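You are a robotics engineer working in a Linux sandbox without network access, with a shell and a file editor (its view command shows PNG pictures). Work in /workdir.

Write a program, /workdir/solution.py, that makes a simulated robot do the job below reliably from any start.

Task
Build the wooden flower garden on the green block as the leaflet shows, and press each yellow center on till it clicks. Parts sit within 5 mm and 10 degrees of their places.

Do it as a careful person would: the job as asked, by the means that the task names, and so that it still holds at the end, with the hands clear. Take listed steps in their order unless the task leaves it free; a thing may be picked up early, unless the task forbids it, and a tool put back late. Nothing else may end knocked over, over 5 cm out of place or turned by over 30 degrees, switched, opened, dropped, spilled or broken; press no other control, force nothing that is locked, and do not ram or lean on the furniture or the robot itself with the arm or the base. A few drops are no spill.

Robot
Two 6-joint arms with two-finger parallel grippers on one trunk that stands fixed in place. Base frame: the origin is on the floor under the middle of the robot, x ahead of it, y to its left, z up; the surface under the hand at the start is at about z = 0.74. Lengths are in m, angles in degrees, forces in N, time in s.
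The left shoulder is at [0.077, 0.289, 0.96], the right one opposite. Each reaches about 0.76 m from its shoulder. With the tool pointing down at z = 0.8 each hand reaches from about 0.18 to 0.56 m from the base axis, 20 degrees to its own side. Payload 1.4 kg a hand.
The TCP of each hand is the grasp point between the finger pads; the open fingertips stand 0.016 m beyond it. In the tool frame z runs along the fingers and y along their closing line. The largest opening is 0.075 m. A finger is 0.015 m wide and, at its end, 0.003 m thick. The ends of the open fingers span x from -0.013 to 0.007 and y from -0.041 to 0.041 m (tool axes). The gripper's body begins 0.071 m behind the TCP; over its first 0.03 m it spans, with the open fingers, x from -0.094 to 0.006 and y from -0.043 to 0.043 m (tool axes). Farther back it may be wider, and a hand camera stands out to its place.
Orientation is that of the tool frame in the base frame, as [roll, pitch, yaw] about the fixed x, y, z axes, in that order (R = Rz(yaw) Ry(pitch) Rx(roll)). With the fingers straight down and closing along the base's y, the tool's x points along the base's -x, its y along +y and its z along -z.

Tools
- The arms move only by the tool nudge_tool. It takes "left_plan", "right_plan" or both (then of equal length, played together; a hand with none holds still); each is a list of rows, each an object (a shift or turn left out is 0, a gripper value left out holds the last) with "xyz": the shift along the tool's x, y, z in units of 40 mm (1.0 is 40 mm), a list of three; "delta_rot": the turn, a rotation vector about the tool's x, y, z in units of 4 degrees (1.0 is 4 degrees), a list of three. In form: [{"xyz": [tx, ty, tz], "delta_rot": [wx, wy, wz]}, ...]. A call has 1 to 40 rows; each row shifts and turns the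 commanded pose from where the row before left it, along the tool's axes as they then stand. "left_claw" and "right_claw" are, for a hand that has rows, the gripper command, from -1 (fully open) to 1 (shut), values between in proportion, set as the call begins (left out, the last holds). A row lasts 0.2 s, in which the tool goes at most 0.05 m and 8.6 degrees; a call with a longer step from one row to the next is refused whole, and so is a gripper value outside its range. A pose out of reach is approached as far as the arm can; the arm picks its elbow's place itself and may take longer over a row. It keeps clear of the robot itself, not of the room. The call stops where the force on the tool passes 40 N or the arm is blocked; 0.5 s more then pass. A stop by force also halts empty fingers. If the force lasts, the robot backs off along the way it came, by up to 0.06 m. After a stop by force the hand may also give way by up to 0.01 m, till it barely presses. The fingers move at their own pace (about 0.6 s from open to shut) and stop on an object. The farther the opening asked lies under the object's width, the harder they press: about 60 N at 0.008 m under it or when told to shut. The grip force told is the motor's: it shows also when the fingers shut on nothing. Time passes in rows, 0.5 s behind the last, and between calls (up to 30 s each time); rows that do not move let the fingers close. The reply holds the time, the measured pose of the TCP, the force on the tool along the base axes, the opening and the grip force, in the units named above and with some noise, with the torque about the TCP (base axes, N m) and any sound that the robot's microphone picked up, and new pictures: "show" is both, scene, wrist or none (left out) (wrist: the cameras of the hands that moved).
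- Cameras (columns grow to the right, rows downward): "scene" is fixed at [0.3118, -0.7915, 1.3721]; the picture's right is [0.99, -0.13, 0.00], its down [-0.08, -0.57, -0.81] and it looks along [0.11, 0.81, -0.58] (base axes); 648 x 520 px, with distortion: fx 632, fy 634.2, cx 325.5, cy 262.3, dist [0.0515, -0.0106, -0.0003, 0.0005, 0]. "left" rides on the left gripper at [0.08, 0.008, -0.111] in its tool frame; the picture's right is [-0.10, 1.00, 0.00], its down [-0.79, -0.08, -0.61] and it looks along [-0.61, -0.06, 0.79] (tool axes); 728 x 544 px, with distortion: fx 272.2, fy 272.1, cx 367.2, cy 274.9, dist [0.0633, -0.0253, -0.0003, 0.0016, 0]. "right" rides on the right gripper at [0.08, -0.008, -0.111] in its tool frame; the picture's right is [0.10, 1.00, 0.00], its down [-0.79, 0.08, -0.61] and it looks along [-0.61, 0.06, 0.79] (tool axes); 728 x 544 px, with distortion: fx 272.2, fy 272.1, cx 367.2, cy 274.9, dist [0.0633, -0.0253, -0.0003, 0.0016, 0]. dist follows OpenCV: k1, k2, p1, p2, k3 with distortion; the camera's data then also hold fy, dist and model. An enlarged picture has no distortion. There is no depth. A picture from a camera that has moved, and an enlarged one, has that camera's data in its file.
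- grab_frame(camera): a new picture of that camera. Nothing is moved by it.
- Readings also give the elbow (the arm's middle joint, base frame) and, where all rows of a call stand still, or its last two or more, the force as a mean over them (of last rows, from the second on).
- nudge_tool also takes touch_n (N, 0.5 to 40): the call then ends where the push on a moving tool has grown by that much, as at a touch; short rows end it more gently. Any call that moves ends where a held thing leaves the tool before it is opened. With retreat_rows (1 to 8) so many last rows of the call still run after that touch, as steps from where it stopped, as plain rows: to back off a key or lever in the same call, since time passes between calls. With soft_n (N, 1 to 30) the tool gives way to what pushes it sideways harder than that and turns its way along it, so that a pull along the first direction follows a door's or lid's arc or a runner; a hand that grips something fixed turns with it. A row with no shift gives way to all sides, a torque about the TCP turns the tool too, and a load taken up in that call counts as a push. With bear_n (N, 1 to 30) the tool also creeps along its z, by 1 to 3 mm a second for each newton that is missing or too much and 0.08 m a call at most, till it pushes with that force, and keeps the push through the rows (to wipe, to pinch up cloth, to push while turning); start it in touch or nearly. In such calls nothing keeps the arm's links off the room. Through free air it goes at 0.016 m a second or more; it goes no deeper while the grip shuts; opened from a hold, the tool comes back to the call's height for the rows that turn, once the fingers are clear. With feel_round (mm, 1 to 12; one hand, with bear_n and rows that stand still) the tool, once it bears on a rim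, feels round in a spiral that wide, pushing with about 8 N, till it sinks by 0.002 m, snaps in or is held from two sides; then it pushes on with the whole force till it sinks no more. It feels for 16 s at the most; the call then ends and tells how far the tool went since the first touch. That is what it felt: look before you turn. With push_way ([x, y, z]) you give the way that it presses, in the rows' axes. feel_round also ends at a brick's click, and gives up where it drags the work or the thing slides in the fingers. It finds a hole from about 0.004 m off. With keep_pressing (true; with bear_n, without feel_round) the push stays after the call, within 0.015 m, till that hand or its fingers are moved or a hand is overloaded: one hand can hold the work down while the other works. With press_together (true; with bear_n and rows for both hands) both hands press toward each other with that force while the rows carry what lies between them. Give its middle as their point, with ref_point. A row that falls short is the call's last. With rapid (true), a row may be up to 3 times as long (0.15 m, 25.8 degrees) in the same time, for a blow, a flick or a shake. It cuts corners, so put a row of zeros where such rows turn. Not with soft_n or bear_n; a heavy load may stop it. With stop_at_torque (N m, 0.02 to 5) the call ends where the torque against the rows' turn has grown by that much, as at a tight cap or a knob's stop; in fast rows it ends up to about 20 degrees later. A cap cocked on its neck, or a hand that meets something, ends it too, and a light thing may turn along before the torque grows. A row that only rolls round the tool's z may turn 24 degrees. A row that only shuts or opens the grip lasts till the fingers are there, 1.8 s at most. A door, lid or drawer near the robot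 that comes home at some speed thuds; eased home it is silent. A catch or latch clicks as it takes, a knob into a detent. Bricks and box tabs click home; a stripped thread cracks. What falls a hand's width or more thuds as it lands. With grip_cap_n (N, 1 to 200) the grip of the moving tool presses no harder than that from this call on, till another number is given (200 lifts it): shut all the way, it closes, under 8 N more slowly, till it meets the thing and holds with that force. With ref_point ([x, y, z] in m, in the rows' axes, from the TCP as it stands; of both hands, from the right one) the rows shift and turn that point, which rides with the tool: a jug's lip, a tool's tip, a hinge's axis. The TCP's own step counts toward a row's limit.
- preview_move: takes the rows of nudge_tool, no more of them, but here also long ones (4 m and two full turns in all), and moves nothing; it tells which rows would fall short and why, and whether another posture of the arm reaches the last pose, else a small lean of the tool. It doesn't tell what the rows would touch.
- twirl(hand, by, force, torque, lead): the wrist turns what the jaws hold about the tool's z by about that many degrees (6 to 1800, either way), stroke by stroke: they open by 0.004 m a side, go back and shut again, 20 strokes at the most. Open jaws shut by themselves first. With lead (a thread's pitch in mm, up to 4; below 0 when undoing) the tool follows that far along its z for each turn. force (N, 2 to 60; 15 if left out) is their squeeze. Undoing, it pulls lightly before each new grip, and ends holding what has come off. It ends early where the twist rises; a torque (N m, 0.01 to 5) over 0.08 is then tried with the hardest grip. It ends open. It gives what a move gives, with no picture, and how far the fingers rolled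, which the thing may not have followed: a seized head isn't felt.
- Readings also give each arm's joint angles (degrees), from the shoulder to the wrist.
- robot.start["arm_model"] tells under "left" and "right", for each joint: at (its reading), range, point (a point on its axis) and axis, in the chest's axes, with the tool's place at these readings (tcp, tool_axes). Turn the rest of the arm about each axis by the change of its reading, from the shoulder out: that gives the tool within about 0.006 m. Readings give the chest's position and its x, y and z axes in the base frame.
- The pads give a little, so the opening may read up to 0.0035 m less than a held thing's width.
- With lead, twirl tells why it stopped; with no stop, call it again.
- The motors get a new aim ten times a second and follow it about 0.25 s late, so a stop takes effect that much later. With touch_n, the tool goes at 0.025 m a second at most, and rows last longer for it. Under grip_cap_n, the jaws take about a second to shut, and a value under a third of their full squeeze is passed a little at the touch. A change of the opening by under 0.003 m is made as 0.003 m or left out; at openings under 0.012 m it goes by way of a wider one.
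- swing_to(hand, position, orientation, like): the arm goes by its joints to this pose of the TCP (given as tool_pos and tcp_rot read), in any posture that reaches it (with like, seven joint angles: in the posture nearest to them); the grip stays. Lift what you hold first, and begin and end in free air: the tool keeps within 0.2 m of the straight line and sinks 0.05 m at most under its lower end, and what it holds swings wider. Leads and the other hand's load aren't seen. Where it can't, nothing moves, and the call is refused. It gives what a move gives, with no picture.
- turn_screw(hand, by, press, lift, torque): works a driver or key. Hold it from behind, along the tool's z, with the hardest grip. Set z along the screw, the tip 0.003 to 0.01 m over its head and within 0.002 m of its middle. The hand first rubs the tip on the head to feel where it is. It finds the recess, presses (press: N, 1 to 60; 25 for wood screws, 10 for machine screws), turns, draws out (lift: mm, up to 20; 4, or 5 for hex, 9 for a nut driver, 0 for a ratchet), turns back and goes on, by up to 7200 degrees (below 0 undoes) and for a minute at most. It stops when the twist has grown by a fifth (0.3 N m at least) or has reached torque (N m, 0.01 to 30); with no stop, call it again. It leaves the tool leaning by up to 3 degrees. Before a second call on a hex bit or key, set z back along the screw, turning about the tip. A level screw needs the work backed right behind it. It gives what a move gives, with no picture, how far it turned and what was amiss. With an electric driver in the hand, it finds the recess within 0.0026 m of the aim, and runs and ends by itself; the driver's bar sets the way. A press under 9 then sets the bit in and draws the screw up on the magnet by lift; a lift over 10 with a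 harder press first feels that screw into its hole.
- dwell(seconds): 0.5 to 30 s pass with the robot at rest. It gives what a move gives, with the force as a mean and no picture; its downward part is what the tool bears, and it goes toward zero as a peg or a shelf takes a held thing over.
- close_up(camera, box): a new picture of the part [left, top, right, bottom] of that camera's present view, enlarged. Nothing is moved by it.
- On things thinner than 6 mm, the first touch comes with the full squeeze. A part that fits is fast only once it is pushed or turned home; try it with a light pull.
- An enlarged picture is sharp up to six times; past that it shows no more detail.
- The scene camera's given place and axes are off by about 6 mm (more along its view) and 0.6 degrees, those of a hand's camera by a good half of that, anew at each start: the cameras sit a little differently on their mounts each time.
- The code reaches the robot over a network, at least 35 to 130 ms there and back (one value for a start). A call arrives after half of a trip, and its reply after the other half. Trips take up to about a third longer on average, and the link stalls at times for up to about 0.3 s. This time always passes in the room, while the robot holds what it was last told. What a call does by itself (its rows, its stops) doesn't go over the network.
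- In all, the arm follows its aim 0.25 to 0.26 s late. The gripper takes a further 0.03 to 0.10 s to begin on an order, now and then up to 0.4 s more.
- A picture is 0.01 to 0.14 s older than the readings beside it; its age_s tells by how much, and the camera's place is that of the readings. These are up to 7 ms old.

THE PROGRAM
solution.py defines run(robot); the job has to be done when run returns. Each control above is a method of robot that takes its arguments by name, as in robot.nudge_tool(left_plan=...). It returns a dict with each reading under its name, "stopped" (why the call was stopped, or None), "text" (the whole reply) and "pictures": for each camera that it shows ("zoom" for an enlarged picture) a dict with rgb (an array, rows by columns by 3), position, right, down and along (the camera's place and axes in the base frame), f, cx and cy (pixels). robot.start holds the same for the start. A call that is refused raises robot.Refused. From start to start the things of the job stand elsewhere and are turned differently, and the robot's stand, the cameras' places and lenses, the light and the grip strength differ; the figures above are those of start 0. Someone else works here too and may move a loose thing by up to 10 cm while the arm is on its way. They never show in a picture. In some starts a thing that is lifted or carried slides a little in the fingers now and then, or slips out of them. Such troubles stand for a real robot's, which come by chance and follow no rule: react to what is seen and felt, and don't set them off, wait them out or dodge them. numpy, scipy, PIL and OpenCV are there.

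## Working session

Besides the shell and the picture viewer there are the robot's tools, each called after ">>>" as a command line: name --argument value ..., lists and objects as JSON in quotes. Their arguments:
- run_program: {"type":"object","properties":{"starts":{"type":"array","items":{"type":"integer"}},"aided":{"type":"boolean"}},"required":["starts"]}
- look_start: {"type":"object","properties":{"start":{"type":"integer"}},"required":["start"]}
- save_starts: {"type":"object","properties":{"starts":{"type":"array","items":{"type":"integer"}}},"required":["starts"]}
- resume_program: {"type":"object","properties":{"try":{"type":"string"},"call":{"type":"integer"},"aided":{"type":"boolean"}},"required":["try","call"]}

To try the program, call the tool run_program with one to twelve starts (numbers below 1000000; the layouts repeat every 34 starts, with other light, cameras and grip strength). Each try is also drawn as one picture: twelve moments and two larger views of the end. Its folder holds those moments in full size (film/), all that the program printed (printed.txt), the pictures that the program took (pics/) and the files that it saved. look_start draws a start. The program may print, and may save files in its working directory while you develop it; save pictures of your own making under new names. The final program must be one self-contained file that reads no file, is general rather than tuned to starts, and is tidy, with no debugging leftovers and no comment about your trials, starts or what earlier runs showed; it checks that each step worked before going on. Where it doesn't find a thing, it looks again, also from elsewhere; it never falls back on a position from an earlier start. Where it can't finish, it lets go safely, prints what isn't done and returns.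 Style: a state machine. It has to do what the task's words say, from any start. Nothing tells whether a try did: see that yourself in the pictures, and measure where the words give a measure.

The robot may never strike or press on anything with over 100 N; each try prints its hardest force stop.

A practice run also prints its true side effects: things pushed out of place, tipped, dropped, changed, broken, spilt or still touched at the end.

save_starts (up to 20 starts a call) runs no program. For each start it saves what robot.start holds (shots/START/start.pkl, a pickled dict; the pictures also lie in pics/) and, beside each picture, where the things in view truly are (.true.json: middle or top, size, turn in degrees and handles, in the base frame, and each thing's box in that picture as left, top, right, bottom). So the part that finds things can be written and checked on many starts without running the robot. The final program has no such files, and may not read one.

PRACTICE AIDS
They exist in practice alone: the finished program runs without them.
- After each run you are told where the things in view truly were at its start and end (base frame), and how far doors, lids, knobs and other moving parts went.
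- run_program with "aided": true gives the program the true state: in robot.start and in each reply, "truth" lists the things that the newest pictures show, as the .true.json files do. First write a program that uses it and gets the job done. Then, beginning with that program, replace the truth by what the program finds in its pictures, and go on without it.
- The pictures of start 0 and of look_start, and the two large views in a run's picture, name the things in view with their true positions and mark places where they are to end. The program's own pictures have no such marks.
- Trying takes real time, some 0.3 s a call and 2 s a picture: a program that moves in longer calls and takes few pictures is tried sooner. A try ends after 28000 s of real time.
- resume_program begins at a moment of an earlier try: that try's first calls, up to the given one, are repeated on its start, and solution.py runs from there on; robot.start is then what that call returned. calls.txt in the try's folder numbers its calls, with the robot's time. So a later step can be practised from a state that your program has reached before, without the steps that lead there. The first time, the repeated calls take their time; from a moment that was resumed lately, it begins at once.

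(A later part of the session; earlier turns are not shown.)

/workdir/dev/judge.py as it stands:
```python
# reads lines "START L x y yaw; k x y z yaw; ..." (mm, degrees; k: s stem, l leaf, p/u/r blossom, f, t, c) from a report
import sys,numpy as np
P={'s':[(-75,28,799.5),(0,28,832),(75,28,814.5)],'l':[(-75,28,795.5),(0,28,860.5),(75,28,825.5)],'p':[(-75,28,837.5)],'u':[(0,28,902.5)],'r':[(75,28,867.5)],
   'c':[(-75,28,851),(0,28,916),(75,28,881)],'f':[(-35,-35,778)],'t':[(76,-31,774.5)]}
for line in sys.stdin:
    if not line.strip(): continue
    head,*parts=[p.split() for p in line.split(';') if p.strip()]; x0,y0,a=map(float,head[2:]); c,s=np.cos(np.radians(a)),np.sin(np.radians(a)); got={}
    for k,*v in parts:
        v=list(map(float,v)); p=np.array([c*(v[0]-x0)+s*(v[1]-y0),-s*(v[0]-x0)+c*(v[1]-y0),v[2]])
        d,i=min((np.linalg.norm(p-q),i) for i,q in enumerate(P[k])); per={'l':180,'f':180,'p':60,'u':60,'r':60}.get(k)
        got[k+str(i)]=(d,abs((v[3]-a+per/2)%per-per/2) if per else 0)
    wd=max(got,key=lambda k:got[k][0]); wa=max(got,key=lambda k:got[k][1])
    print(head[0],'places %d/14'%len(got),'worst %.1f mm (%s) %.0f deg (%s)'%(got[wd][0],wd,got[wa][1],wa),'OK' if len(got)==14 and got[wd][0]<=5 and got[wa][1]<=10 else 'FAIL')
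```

View /workdir/runs/040_start224/film.png

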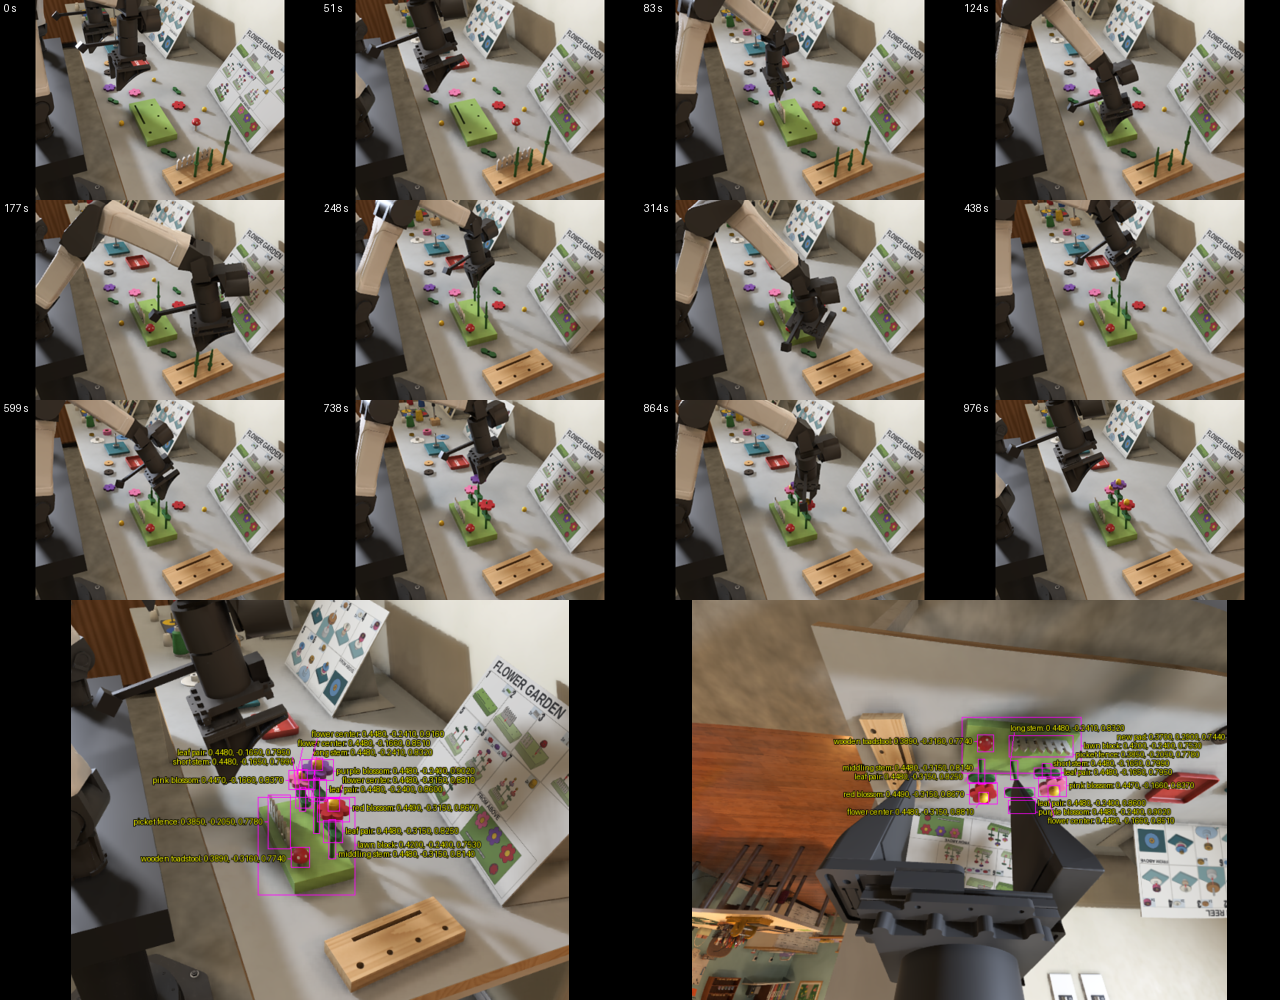

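>>> run_program --starts '[229,230,231,232,233,234]' --aided false

```text
start 229: the program ran to its end; ended at 959 s after 587 calls; force stops 0; side effects: none; picture: runs/041_start229/film.png
truly, at the start (base frame, m): lawn block middle [0.248, -0.202, 0.753], turned -88.0 degrees; short stem middle [0.281, -0.463, 0.797], turned 160.0 degrees; leaf pair middle [0.186, 0.162, 0.744], turned 101.0 degrees; pink blossom middle [0.269, 0.075, 0.744], turned 166.0 degrees; long stem middle [0.328, -0.48, 0.83], turned 160.0 degrees; leaf pair middle [0.405, -0.145, 0.744], turned 126.0 degrees; purple blossom middle [0.389, 0.05, 0.744], turned 158.0 degrees; middling stem middle [0.234, -0.446, 0.812], turned 160.0 degrees; leaf pair middle [0.445, -0.273, 0.744], turned -179.0 degrees; red blossom middle [0.415, -0.372, 0.744], turned 179.0 degrees; picket fence middle [0.272, -0.413, 0.776], turned 160.0 degrees; wooden toadstool middle [0.428, -0.466, 0.766], turned 176.0 degrees; flower center middle [0.475, -0.125, 0.748], turned -122.0 degrees; flower center middle [0.382, -0.044, 0.748], turned 79.0 degrees; flower center middle [0.487, -0.034, 0.748], turned 122.0 degrees; worn pad middle [0.2, 0.245, 0.744], turned 180.0 degrees
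truly, at the end (base frame, m): lawn block middle [0.247, -0.202, 0.753], turned -88.0 degrees; short stem middle [0.273, -0.127, 0.799], turned -119.0 degrees; leaf pair middle [0.276, -0.201, 0.86], turned 91.0 degrees; pink blossom middle [0.273, -0.127, 0.837], turned 152.0 degrees; long stem middle [0.275, -0.201, 0.832], turned -134.0 degrees; leaf pair middle [0.273, -0.126, 0.795], turned 92.0 degrees; purple blossom middle [0.275, -0.201, 0.902], turned 91.0 degrees; middling stem middle [0.278, -0.276, 0.814], turned -163.0 degrees; leaf pair middle [0.277, -0.277, 0.825], turned 92.0 degrees; red blossom middle [0.277, -0.276, 0.867], turned -148.0 degrees; picket fence middle [0.212, -0.168, 0.778], turned -88.0 degrees; wooden toadstool middle [0.219, -0.279, 0.774], turned -53.0 degrees; flower center middle [0.278, -0.276, 0.881], turned 162.0 degrees; flower center middle [0.273, -0.127, 0.851], turned 61.0 degrees; flower center middle [0.275, -0.201, 0.916], turned 79.0 degrees; stem block middle [0.264, -0.434, 0.752], turned 160.0 degrees

start 230: the program ran to its end; ended at 855 s after 391 calls; force stops 0; side effects: none; picture: runs/041_start230/film.png
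truly, at the start (base frame, m): lawn block middle [0.404, -0.153, 0.753], turned -67.0 degrees; short stem middle [0.469, -0.425, 0.797], turned -167.0 degrees; leaf pair middle [0.469, 0.066, 0.744], turned -138.0 degrees; pink blossom middle [0.503, 0.207, 0.744], turned 164.0 degrees; long stem middle [0.517, -0.413, 0.83], turned -167.0 degrees; leaf pair middle [0.363, 0.133, 0.744], turned 42.0 degrees; purple blossom middle [0.589, 0.012, 0.744], turned 6.0 degrees; middling stem middle [0.42, -0.436, 0.812], turned -167.0 degrees; leaf pair middle [0.605, -0.227, 0.744], turned 65.0 degrees; red blossom middle [0.58, 0.112, 0.744], turned 116.0 degrees; picket fence middle [0.434, -0.387, 0.776], turned -167.0 degrees; wooden toadstool middle [0.671, -0.386, 0.766], turned 66.0 degrees; flower center middle [0.28, 0.132, 0.748], turned 32.0 degrees; flower center middle [0.387, 0.021, 0.748], turned 49.0 degrees; flower center middle [0.63, -0.148, 0.748], turned -20.0 degrees; worn pad middle [0.35, 0.295, 0.744], turned 180.0 degrees
truly, at the end (base frame, m): lawn block middle [0.404, -0.153, 0.753], turned -67.0 degrees; short stem middle [0.401, -0.073, 0.799], turned -109.0 degrees; leaf pair middle [0.401, -0.074, 0.795], turned -67.0 degrees; pink blossom middle [0.503, 0.207, 0.744], turned 164.0 degrees; long stem middle [0.426, -0.141, 0.832], turned -123.0 degrees; leaf pair middle [0.46, -0.211, 0.825], turned -67.0 degrees; purple blossom middle [0.589, 0.012, 0.744], turned 6.0 degrees; middling stem middle [0.459, -0.211, 0.814], turned -128.0 degrees; leaf pair middle [0.449, -0.182, 0.776], turned 33.0 degrees; red blossom middle [0.58, 0.112, 0.744], turned 116.0 degrees; picket fence middle [0.358, -0.134, 0.778], turned -67.0 degrees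; wooden toadstool middle [0.406, -0.235, 0.774], turned 158.0 degrees; flower center middle [0.28, 0.132, 0.748], turned 32.0 degrees; flower center middle [0.387, 0.021, 0.748], turned 49.0 degrees; flower center middle [0.63, -0.148, 0.748], turned -20.0 degrees; new pad middle [0.37, 0.39, 0.744], turned 180.0 degrees
Not put on: leaf, pink blossom, red blossom, purple blossom, center, center, center
The last setback: the leaf cannot be made out

start 231: the program ran to its end; ended at 926 s after 542 calls; force stops 0; side effects: none; picture: runs/041_start231/film.png
truly, at the start (base frame, m): lawn block middle [0.33, -0.257, 0.753], turned -78.0 degrees; short stem middle [0.379, -0.528, 0.797], turned 176.0 degrees; leaf pair middle [0.288, -0.059, 0.744], turned 67.0 degrees; pink blossom middle [0.273, 0.098, 0.744], turned -79.0 degrees; long stem middle [0.429, -0.532, 0.83], turned 176.0 degrees; leaf pair middle [0.407, -0.022, 0.744], turned 149.0 degrees; purple blossom middle [0.486, -0.212, 0.744], turned 60.0 degrees; middling stem middle [0.33, -0.525, 0.812], turned 176.0 degrees; leaf pair middle [0.511, -0.446, 0.744], turned 123.0 degrees; red blossom middle [0.525, -0.016, 0.744], turned -77.0 degrees; picket fence middle [0.358, -0.483, 0.776], turned 176.0 degrees; wooden toadstool middle [0.504, -0.313, 0.766], turned -50.0 degrees; flower center middle [0.211, -0.279, 0.748], turned -121.0 degrees; flower center middle [0.193, -0.111, 0.748], turned -109.0 degrees; flower center middle [0.49, 0.065, 0.748], turned 166.0 degrees; stem block middle [0.356, -0.505, 0.752], turned 176.0 degrees
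truly, at the end (base frame, m): lawn block middle [0.33, -0.257, 0.753], turned -78.0 degrees; short stem middle [0.342, -0.178, 0.799], turned -138.0 degrees; leaf pair middle [0.373, -0.325, 0.825], turned 101.0 degrees; pink blossom middle [0.342, -0.178, 0.837], turned -79.0 degrees; long stem middle [0.358, -0.252, 0.832], turned -137.0 degrees; leaf pair middle [0.342, -0.178, 0.795], turned 101.0 degrees; purple blossom middle [0.357, -0.252, 0.902], turned -18.0 degrees; middling stem middle [0.373, -0.325, 0.814], turned -170.0 degrees; leaf pair middle [0.357, -0.252, 0.86], turned 101.0 degrees; red blossom middle [0.373, -0.325, 0.867], turned -139.0 degrees; picket fence middle [0.289, -0.229, 0.778], turned -78.0 degrees; wooden toadstool middle [0.315, -0.338, 0.774], turned 33.0 degrees; flower center middle [0.358, -0.252, 0.916], turned 72.0 degrees; flower center middle [0.373, -0.325, 0.881], turned 132.0 degrees; flower center middle [0.342, -0.178, 0.851], turned 137.0 degrees; new pad middle [0.27, 0.29, 0.744], turned 180.0 degrees

start 232: the program ran to its end; ended at 932 s after 554 calls; force stops 0; side effects: none; picture: runs/041_start232/film.png
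truly, at the start (base frame, m): lawn block middle [0.342, -0.078, 0.753], turned -82.0 degrees; short stem middle [0.362, -0.36, 0.797], turned -177.0 degrees; leaf pair middle [0.345, 0.248, 0.744], turned -24.0 degrees; pink blossom middle [0.336, 0.122, 0.744], turned -161.0 degrees; long stem middle [0.412, -0.358, 0.83], turned -177.0 degrees; leaf pair middle [0.484, 0.017, 0.744], turned -94.0 degrees; purple blossom middle [0.474, -0.064, 0.744], turned 79.0 degrees; middling stem middle [0.312, -0.363, 0.812], turned -177.0 degrees; leaf pair middle [0.554, 0.07, 0.744], turned 104.0 degrees; red blossom middle [0.473, -0.206, 0.744], turned 74.0 degrees; picket fence middle [0.335, -0.318, 0.776], turned -177.0 degrees; wooden toadstool middle [0.549, -0.324, 0.766], turned 170.0 degrees; flower center middle [0.335, -0.245, 0.748], turned -35.0 degrees; flower center middle [0.446, 0.197, 0.748], turned 162.0 degrees; flower center middle [0.429, 0.117, 0.748], turned -13.0 degrees; stem block middle [0.336, -0.339, 0.752], turned -177.0 degrees
truly, at the end (base frame, m): lawn block middle [0.342, -0.078, 0.753], turned -82.0 degrees; short stem middle [0.36, 0.0, 0.799], turned -113.0 degrees; leaf pair middle [0.36, 0.0, 0.795], turned -81.0 degrees; pink blossom middle [0.36, 0.001, 0.837], turned -141.0 degrees; long stem middle [0.37, -0.074, 0.832], turned -126.0 degrees; leaf pair middle [0.38, -0.148, 0.825], turned -81.0 degrees; purple blossom middle [0.369, -0.074, 0.902], turned 99.0 degrees; middling stem middle [0.38, -0.148, 0.814], turned -155.0 degrees; leaf pair middle [0.37, -0.074, 0.86], turned 99.0 degrees; red blossom middle [0.38, -0.148, 0.867], turned -141.0 degrees; picket fence middle [0.303, -0.048, 0.778], turned -82.0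 degrees; wooden toadstool middle [0.322, -0.157, 0.774], turned 111.0 degrees; flower center middle [0.36, 0.0, 0.851], turned 24.0 degrees; flower center middle [0.369, -0.074, 0.916], turned -140.0 degrees; flower center middle [0.38, -0.148, 0.881], turned 56.0 degrees; stem block middle [0.336, -0.339, 0.752], turned -178.0 degrees

start 233: the program ran to its end; ended at 453 s after 203 calls; force stops 0; side effects: garden stem2 on the floor; picture: runs/041_start233/film.png
truly, at the start (base frame, m): lawn block middle [0.43, -0.125, 0.753], turned 91.0 degrees; short stem middle [0.536, -0.39, 0.797], turned 163.0 degrees; leaf pair middle [0.394, 0.26, 0.744], turned -49.0 degrees; pink blossom middle [0.51, 0.19, 0.744], turned 171.0 degrees; long stem middle [0.583, -0.405, 0.83], turned 163.0 degrees; leaf pair middle [0.567, 0.131, 0.744], turned 4.0 degrees; purple blossom middle [0.377, 0.159, 0.744], turned -170.0 degrees; middling stem middle [0.488, -0.375, 0.812], turned 163.0 degrees; leaf pair middle [0.538, -0.037, 0.744], turned -124.0 degrees; red blossom middle [0.614, -0.136, 0.744], turned 1.0 degrees; picket fence middle [0.525, -0.34, 0.776], turned 163.0 degrees; wooden toadstool middle [0.538, -0.228, 0.766], turned 73.0 degrees; flower center middle [0.338, 0.048, 0.748], turned 5.0 degrees; flower center middle [0.59, 0.047, 0.748], turned -72.0 degrees; flower center middle [0.385, 0.084, 0.748], turned -68.0 degrees; worn pad middle [0.4, 0.345, 0.744], turned 180.0 degrees
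truly, at the end (base frame, m): lawn block middle [0.43, -0.125, 0.753], turned 91.0 degrees; short stem middle [0.539, -0.387, 0.798], turned 164.0 degrees; leaf pair middle [0.394, 0.26, 0.744], turned -49.0 degrees; pink blossom middle [0.51, 0.19, 0.744], turned 171.0 degrees; long stem middle [0.402, -0.125, 0.832], turned -142.0 degrees; leaf pair middle [0.567, 0.131, 0.744], turned 4.0 degrees; purple blossom middle [0.377, 0.159, 0.744], turned -170.0 degrees; middling stem middle [0.345, -0.048, 0.007], turned 11.0 degrees; leaf pair middle [0.538, -0.037, 0.744], turned -124.0 degrees; red blossom middle [0.614, -0.136, 0.744], turned 1.0 degrees; picket fence middle [0.465, -0.159, 0.778], turned -89.0 degrees; wooden toadstool middle [0.46, -0.048, 0.774], turned 109.0 degrees; flower center middle [0.338, 0.048, 0.748], turned 5.0 degrees; flower center middle [0.59, 0.047, 0.748], turned -72.0 degrees; flower center middle [0.385, 0.084, 0.748], turned -68.0 degrees; worn pad middle [0.4, 0.345, 0.744], turned 180.0 degrees
Not put on: middling stem, short stem, leaf, leaf, leaf, pink blossom, red blossom, purple blossom, center, center, center

start 234: the program ran to its end; ended at 810 s after 474 calls; force stops 0; side effects: none; picture: runs/041_start234/film.png
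truly, at the start (base frame, m): lawn block middle [0.307, -0.077, 0.753], turned -95.0 degrees; short stem middle [0.379, -0.329, 0.797], turned -177.0 degrees; leaf pair middle [0.274, 0.253, 0.744], turned 155.0 degrees; pink blossom middle [0.438, 0.218, 0.744], turned -80.0 degrees; long stem middle [0.429, -0.327, 0.83], turned -177.0 degrees; leaf pair middle [0.518, 0.175, 0.744], turned -114.0 degrees; purple blossom middle [0.488, -0.028, 0.744], turned -147.0 degrees; middling stem middle [0.329, -0.331, 0.812], turned -177.0 degrees; leaf pair middle [0.521, -0.176, 0.744], turned 171.0 degrees; red blossom middle [0.5, 0.065, 0.744], turned -53.0 degrees; picket fence middle [0.352, -0.286, 0.776], turned -177.0 degrees; wooden toadstool middle [0.424, -0.128, 0.766], turned -40.0 degrees; flower center middle [0.288, 0.078, 0.748], turned 8.0 degrees; flower center middle [0.449, 0.28, 0.748], turned 162.0 degrees; flower center middle [0.185, 0.046, 0.748], turned 106.0 degrees; worn pad middle [0.25, 0.395, 0.744], turned 180.0 degrees
truly, at the end (base frame, m): lawn block middle [0.307, -0.077, 0.753], turned -95.0 degrees; short stem middle [0.341, -0.005, 0.799], turned -125.0 degrees; leaf pair middle [0.328, -0.154, 0.825], turned 85.0 degrees; pink blossom middle [0.341, -0.005, 0.837], turned -95.0 degrees; long stem middle [0.335, -0.079, 0.832], turned -125.0 degrees; leaf pair middle [0.335, -0.079, 0.86], turned -93.0 degrees; purple blossom middle [0.335, -0.079, 0.902], turned -154.0 degrees; middling stem middle [0.329, -0.154, 0.814], turned -162.0 degrees; leaf pair middle [0.341, -0.005, 0.795], turned 86.0 degrees; red blossom middle [0.328, -0.154, 0.867], turned -95.0 degrees; picket fence middle [0.274, -0.04, 0.778], turned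 -95.0 degrees; wooden toadstool middle [0.27, -0.15, 0.774], turned -15.0 degrees; flower center middle [0.341, -0.005, 0.851], turned -13.0 degrees; flower center middle [0.335, -0.079, 0.916], turned -169.0 degrees; flower center middle [0.329, -0.154, 0.881], turned 9.0 degrees; worn pad middle [0.25, 0.395, 0.744], turned 180.0 degrees
```

```bash
cd /workdir && python3 dev/judge.py <<'EOF'
229 L 247 -202 -88; s 273 -127 799; l 276 -201 860 91; p 273 -127 837 152; s 275 -201 832; l 273 -126 795 92; u 275 -201 902 91; s 278 -276 814; l 277 -277 825 92; r 277 -276 867 -148; f 212 -168 778 -88; t 219 -279 774; c 278 -276 881; c 273 -127 851; c 275 -201 916
231 L 330 -257 -78; s 342 -178 799; l 373 -325 825 101; p 342 -178 837 -79; s 358 -252 832; l 342 -178 795 101; u 357 -252 902 -18; s 373 -325 814; l 357 -252 860 101; r 373 -325 867 -139; f 289 -229 778 -78; t 315 -338 774; c 358 -252 916; c 373 -325 881; c 342 -178 851
232 L 342 -78 -82; s 360 0 799; l 360 0 795 -81; p 360 1 837 -141; s 370 -74 832; l 380 -148 825 -81; u 369 -74 902 99; s 380 -148 814; l 370 -74 860 99; r 380 -148 867 -141; f 303 -48 778 -82; t 322 -157 774; c 360 0 851; c 369 -74 916; c 380 -148 881
234 L 307 -77 -95; s 341 -5 799; l 328 -154 825 85; p 341 -5 837 -95; s 335 -79 832; l 335 -79 860 -93; u 335 -79 902 -154; s 329 -154 814; l 341 -5 795 86; r 328 -154 867 -95; f 274 -40 778 -95; t 270 -150 774; c 341 -5 851; c 335 -79 916; c 329 -154 881
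EOF
sed -n '110,203p' runs/041_start233/calls.txt | awk '{printf "%s:%s:%s ", $1,$2,substr($4,1,5)}'; echo; ls runs/041_start233/pics | grep png | tr '\n' ' '; ls runs/041_start233/film
```

```text
229 places 14/14 worst 1.3 mm (l2) 1 deg (l1) OK
231 places 14/14 worst 1.2 mm (f0) 1 deg (l2) OK
232 places 14/14 worst 1.2 mm (p0) 1 deg (l0) OK
234 places 14/14 worst 1.5 mm (f0) 2 deg (l1) OK
110:202.5:nudge 111:203.7:nudge 112:205.3:nudge 113:206.6:nudge 114:208.0:nudge 115:209.7:nudge 116:210.7:close 117:213.2:nudge 118:214.7:nudge 119:214.8:grab_ 120:214.9:close 121:216.3:nudge 122:217.7:nudge 123:219.0:nudge 124:220.4:nudge 125:222.0:nudge 126:223.5:nudge 127:225.3:nudge 128:225.7:close 129:231.7:nudge 130:232.1:close 131:234.7:nudge 132:235.8:nudge 133:238.0:nudge 134:238.1:grab_ 135:239.8:nudge 136:241.2:nudge 137:242.9:nudge 138:244.3:nudge 139:250.3:nudge 140:250.4:close 141:253.2:nudge 142:254.3:close 143:257.4:nudge 144:258.4:close 145:261.3:nudge 146:262.1:close 147:264.8:nudge 148:265.7:close 149:268.6:nudge 150:269.4:close 151:272.2:nudge 152:273.0:close 153:275.6:nudge 154:276.4:close 155:279.3:nudge 156:280.0:close 157:282.8:nudge 158:283.0:close 159:290.6:nudge 160:291.1:close 161:292.4:nudge 162:293.9:nudge 163:295.7:nudge 164:297.2:nudge 165:299.0:nudge 166:303.1:nudge 167:306.0:nudge 168:308.3:nudge 169:312.0:nudge 170:314.6:nudge 171:318.4:nudge 172:323.0:nudge 173:325.8:nudge 174:329.8:nudge 175:334.6:nudge 176:339.4:nudge 177:343.7:nudge 178:348.4:nudge 179:351.0:nudge 180:354.6:nudge 181:359.4:nudge 182:363.3:nudge 183:366.5:nudge 184:375.6:nudge 185:376.0:close 186:380.6:nudge 187:384.0:nudge 188:387.2:nudge 189:391.1:nudge 190:394.4:nudge 191:398.5:nudge 192:403.1:nudge 193:406.4:nudge 194:416.4:nudge 195:420.8:nudge 196:421.4:close 197:432.2:nudge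 198:432.9:close 199:436.0:nudge 200:439.4:nudge 201:447.8:nudge 202:448.3:close 203:452.9:nudge 
000_left.png 000_right.png 000_scene.png 002_right.png 004_right.png 006_right.png 007_right.png 009_right.png 012_left.png 013_left.png 015_left.png 018_right.png 019_zoom.png 023_right.png 029_right.png 031_zoom.png 034_right.png 035_zoom.png 041_right.png 043_zoom.png 044_right.png 046_zoom.png 049_right.png 053_right.png 054_zoom.png 058_right.png 059_zoom.png 083_right.png 084_zoom.png 085_right.png 087_zoom.png 090_right.png 096_right.png 097_zoom.png 101_right.png 102_zoom.png 104_right.png 105_zoom.png 109_right.png 110_zoom.png 116_right.png 117_zoom.png 123_right.png 124_zoom.png 140_right.png 141_zoom.png 144_right.png 145_zoom.png 153_right.png 154_zoom.png 155_right.png 157_zoom.png 161_right.png 167_right.png 168_zoom.png 169_right.png 170_zoom.png 171_right.png 173_zoom.png 174_right.png 175_zoom.png 176_right.png 177_zoom.png 178_right.png 179_zoom.png 180_right.png 182_zoom.png 183_right.png 184_zoom.png 185_right.png 186_zoom.png 187_right.png 188_zoom.png 189_right.png 191_zoom.png 197_right.png 198_right.png 200_right.png 201_right.png 202_right.png 204_left.png 206_left.png 207_left.png 208_left.png 209_left.png 210_left.png 213_right.png 214_right.png 215_right.png 216_right.png 218_right.png 219_right.png 220_zoom.png 221_right.png 222_right.png 224_right.png 225_right.png 226_right.png 228_left.png 229_left.png 232_right.png 233_zoom.png 234_right.png 236_zoom.png 237_right.png 238_right.png 239_right.png 240_zoom.png 00_0s.png
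01_32s.png
02_62s.png
03_91s.png
04_110s.png
05_137s.png
06_164s.png
07_205s.png
08_244s.png
09_306s.png
10_363s.png
11_453s.png
```

View /workdir/runs/041_start233/film.png

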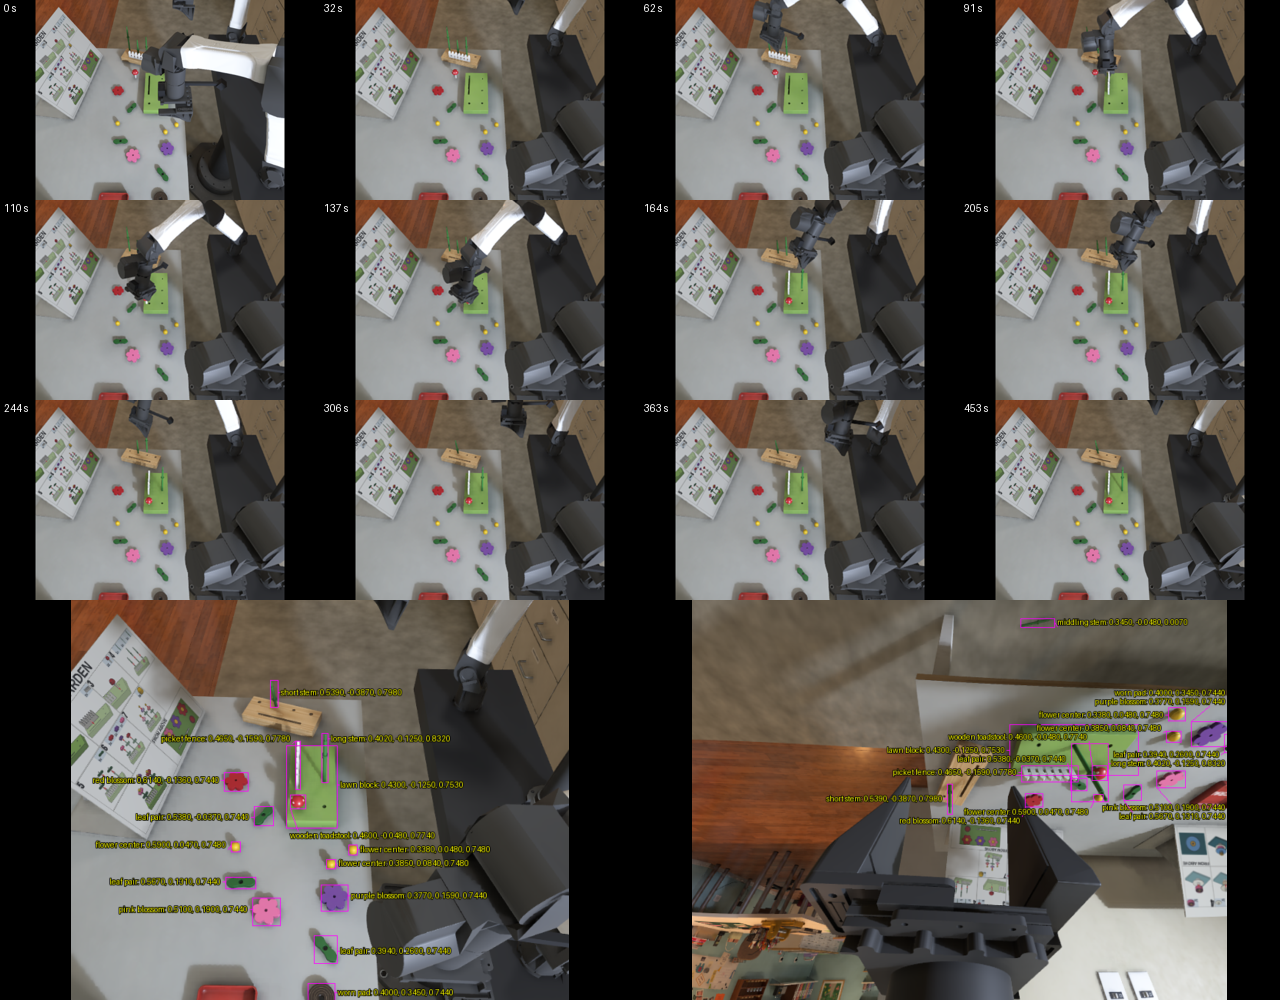

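View /workdir/runs/041_start230/film.png

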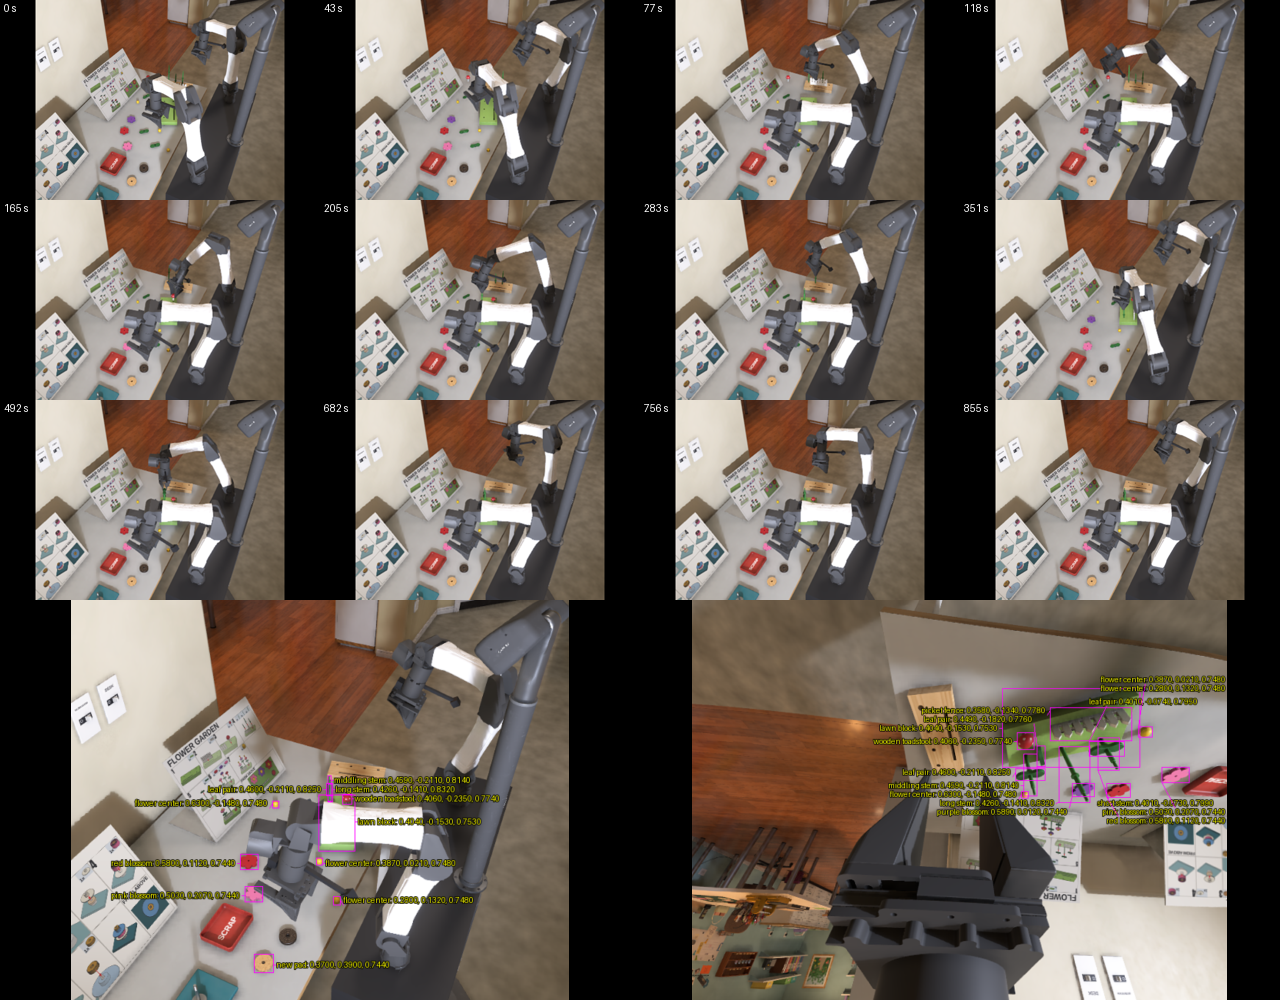

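```bash
cd /workdir; ls runs | tail -30; wc -l src/*.py; cat runs/041_start233/printed.txt; sed -n 120,175p runs/041_start233/calls.txt | cut -c1-220
```

```text
038_start109
038_start110
038_start111
038_start112
038_start113
039_start107
039_start114
039_start115
039_start116
039_start117
039_start118
039_start119
039_start120
040_start223
040_start224
040_start225
040_start226
040_start227
040_start228
041_start229
041_start230
041_start231
041_start232
041_start233
041_start234
mock0
mock1
mock18
mock2
mock4
   164 src/a_geometry.py
   162 src/b_shapes.py
   249 src/c_vision.py
    59 src/d_belief.py
   141 src/e_arm.py
   147 src/f_things.py
   215 src/g_sight.py
   359 src/h_plan.py
   129 src/i_crew.py
   569 src/j_machine.py
  2194 total
Not put on: middling stem, short stem, leaf, leaf, leaf, pink blossom, red blossom, purple blossom, center, center, center
120 214.9 s close_up
121 216.3 s nudge_tool
122 217.7 s nudge_tool
123 219.0 s nudge_tool
124 220.4 s nudge_tool
125 222.0 s nudge_tool
126 223.5 s nudge_tool
127 225.3 s nudge_tool
128 225.7 s close_up
129 231.7 s nudge_tool
130 232.1 s close_up
131 234.7 s nudge_tool
132 235.8 s nudge_tool
133 238.0 s nudge_tool
134 238.1 s grab_frame
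135 239.8 s nudge_tool
136 241.2 s nudge_tool
137 242.9 s nudge_tool
138 244.3 s nudge_tool
139 250.3 s nudge_tool
140 250.4 s close_up
141 253.2 s nudge_tool
142 254.3 s close_up
143 257.4 s nudge_tool
144 258.4 s close_up
145 261.3 s nudge_tool
146 262.1 s close_up
147 264.8 s nudge_tool
148 265.7 s close_up
149 268.6 s nudge_tool
150 269.4 s close_up
151 272.2 s nudge_tool
152 273.0 s close_up
153 275.6 s nudge_tool
154 276.4 s close_up
155 279.3 s nudge_tool
156 280.0 s close_up
157 282.8 s nudge_tool
158 283.0 s close_up
159 290.6 s nudge_tool
160 291.1 s close_up
161 292.4 s nudge_tool
162 293.9 s nudge_tool
163 295.7 s nudge_tool
164 297.2 s nudge_tool
165 299.0 s nudge_tool
166 303.1 s nudge_tool
167 306.0 s nudge_tool
168 308.3 s nudge_tool
169 312.0 s nudge_tool
170 314.6 s nudge_tool
171 318.4 s nudge_tool
172 323.0 s nudge_tool
173 325.8 s nudge_tool
174 329.8 s nudge_tool
175 334.6 s nudge_tool
```

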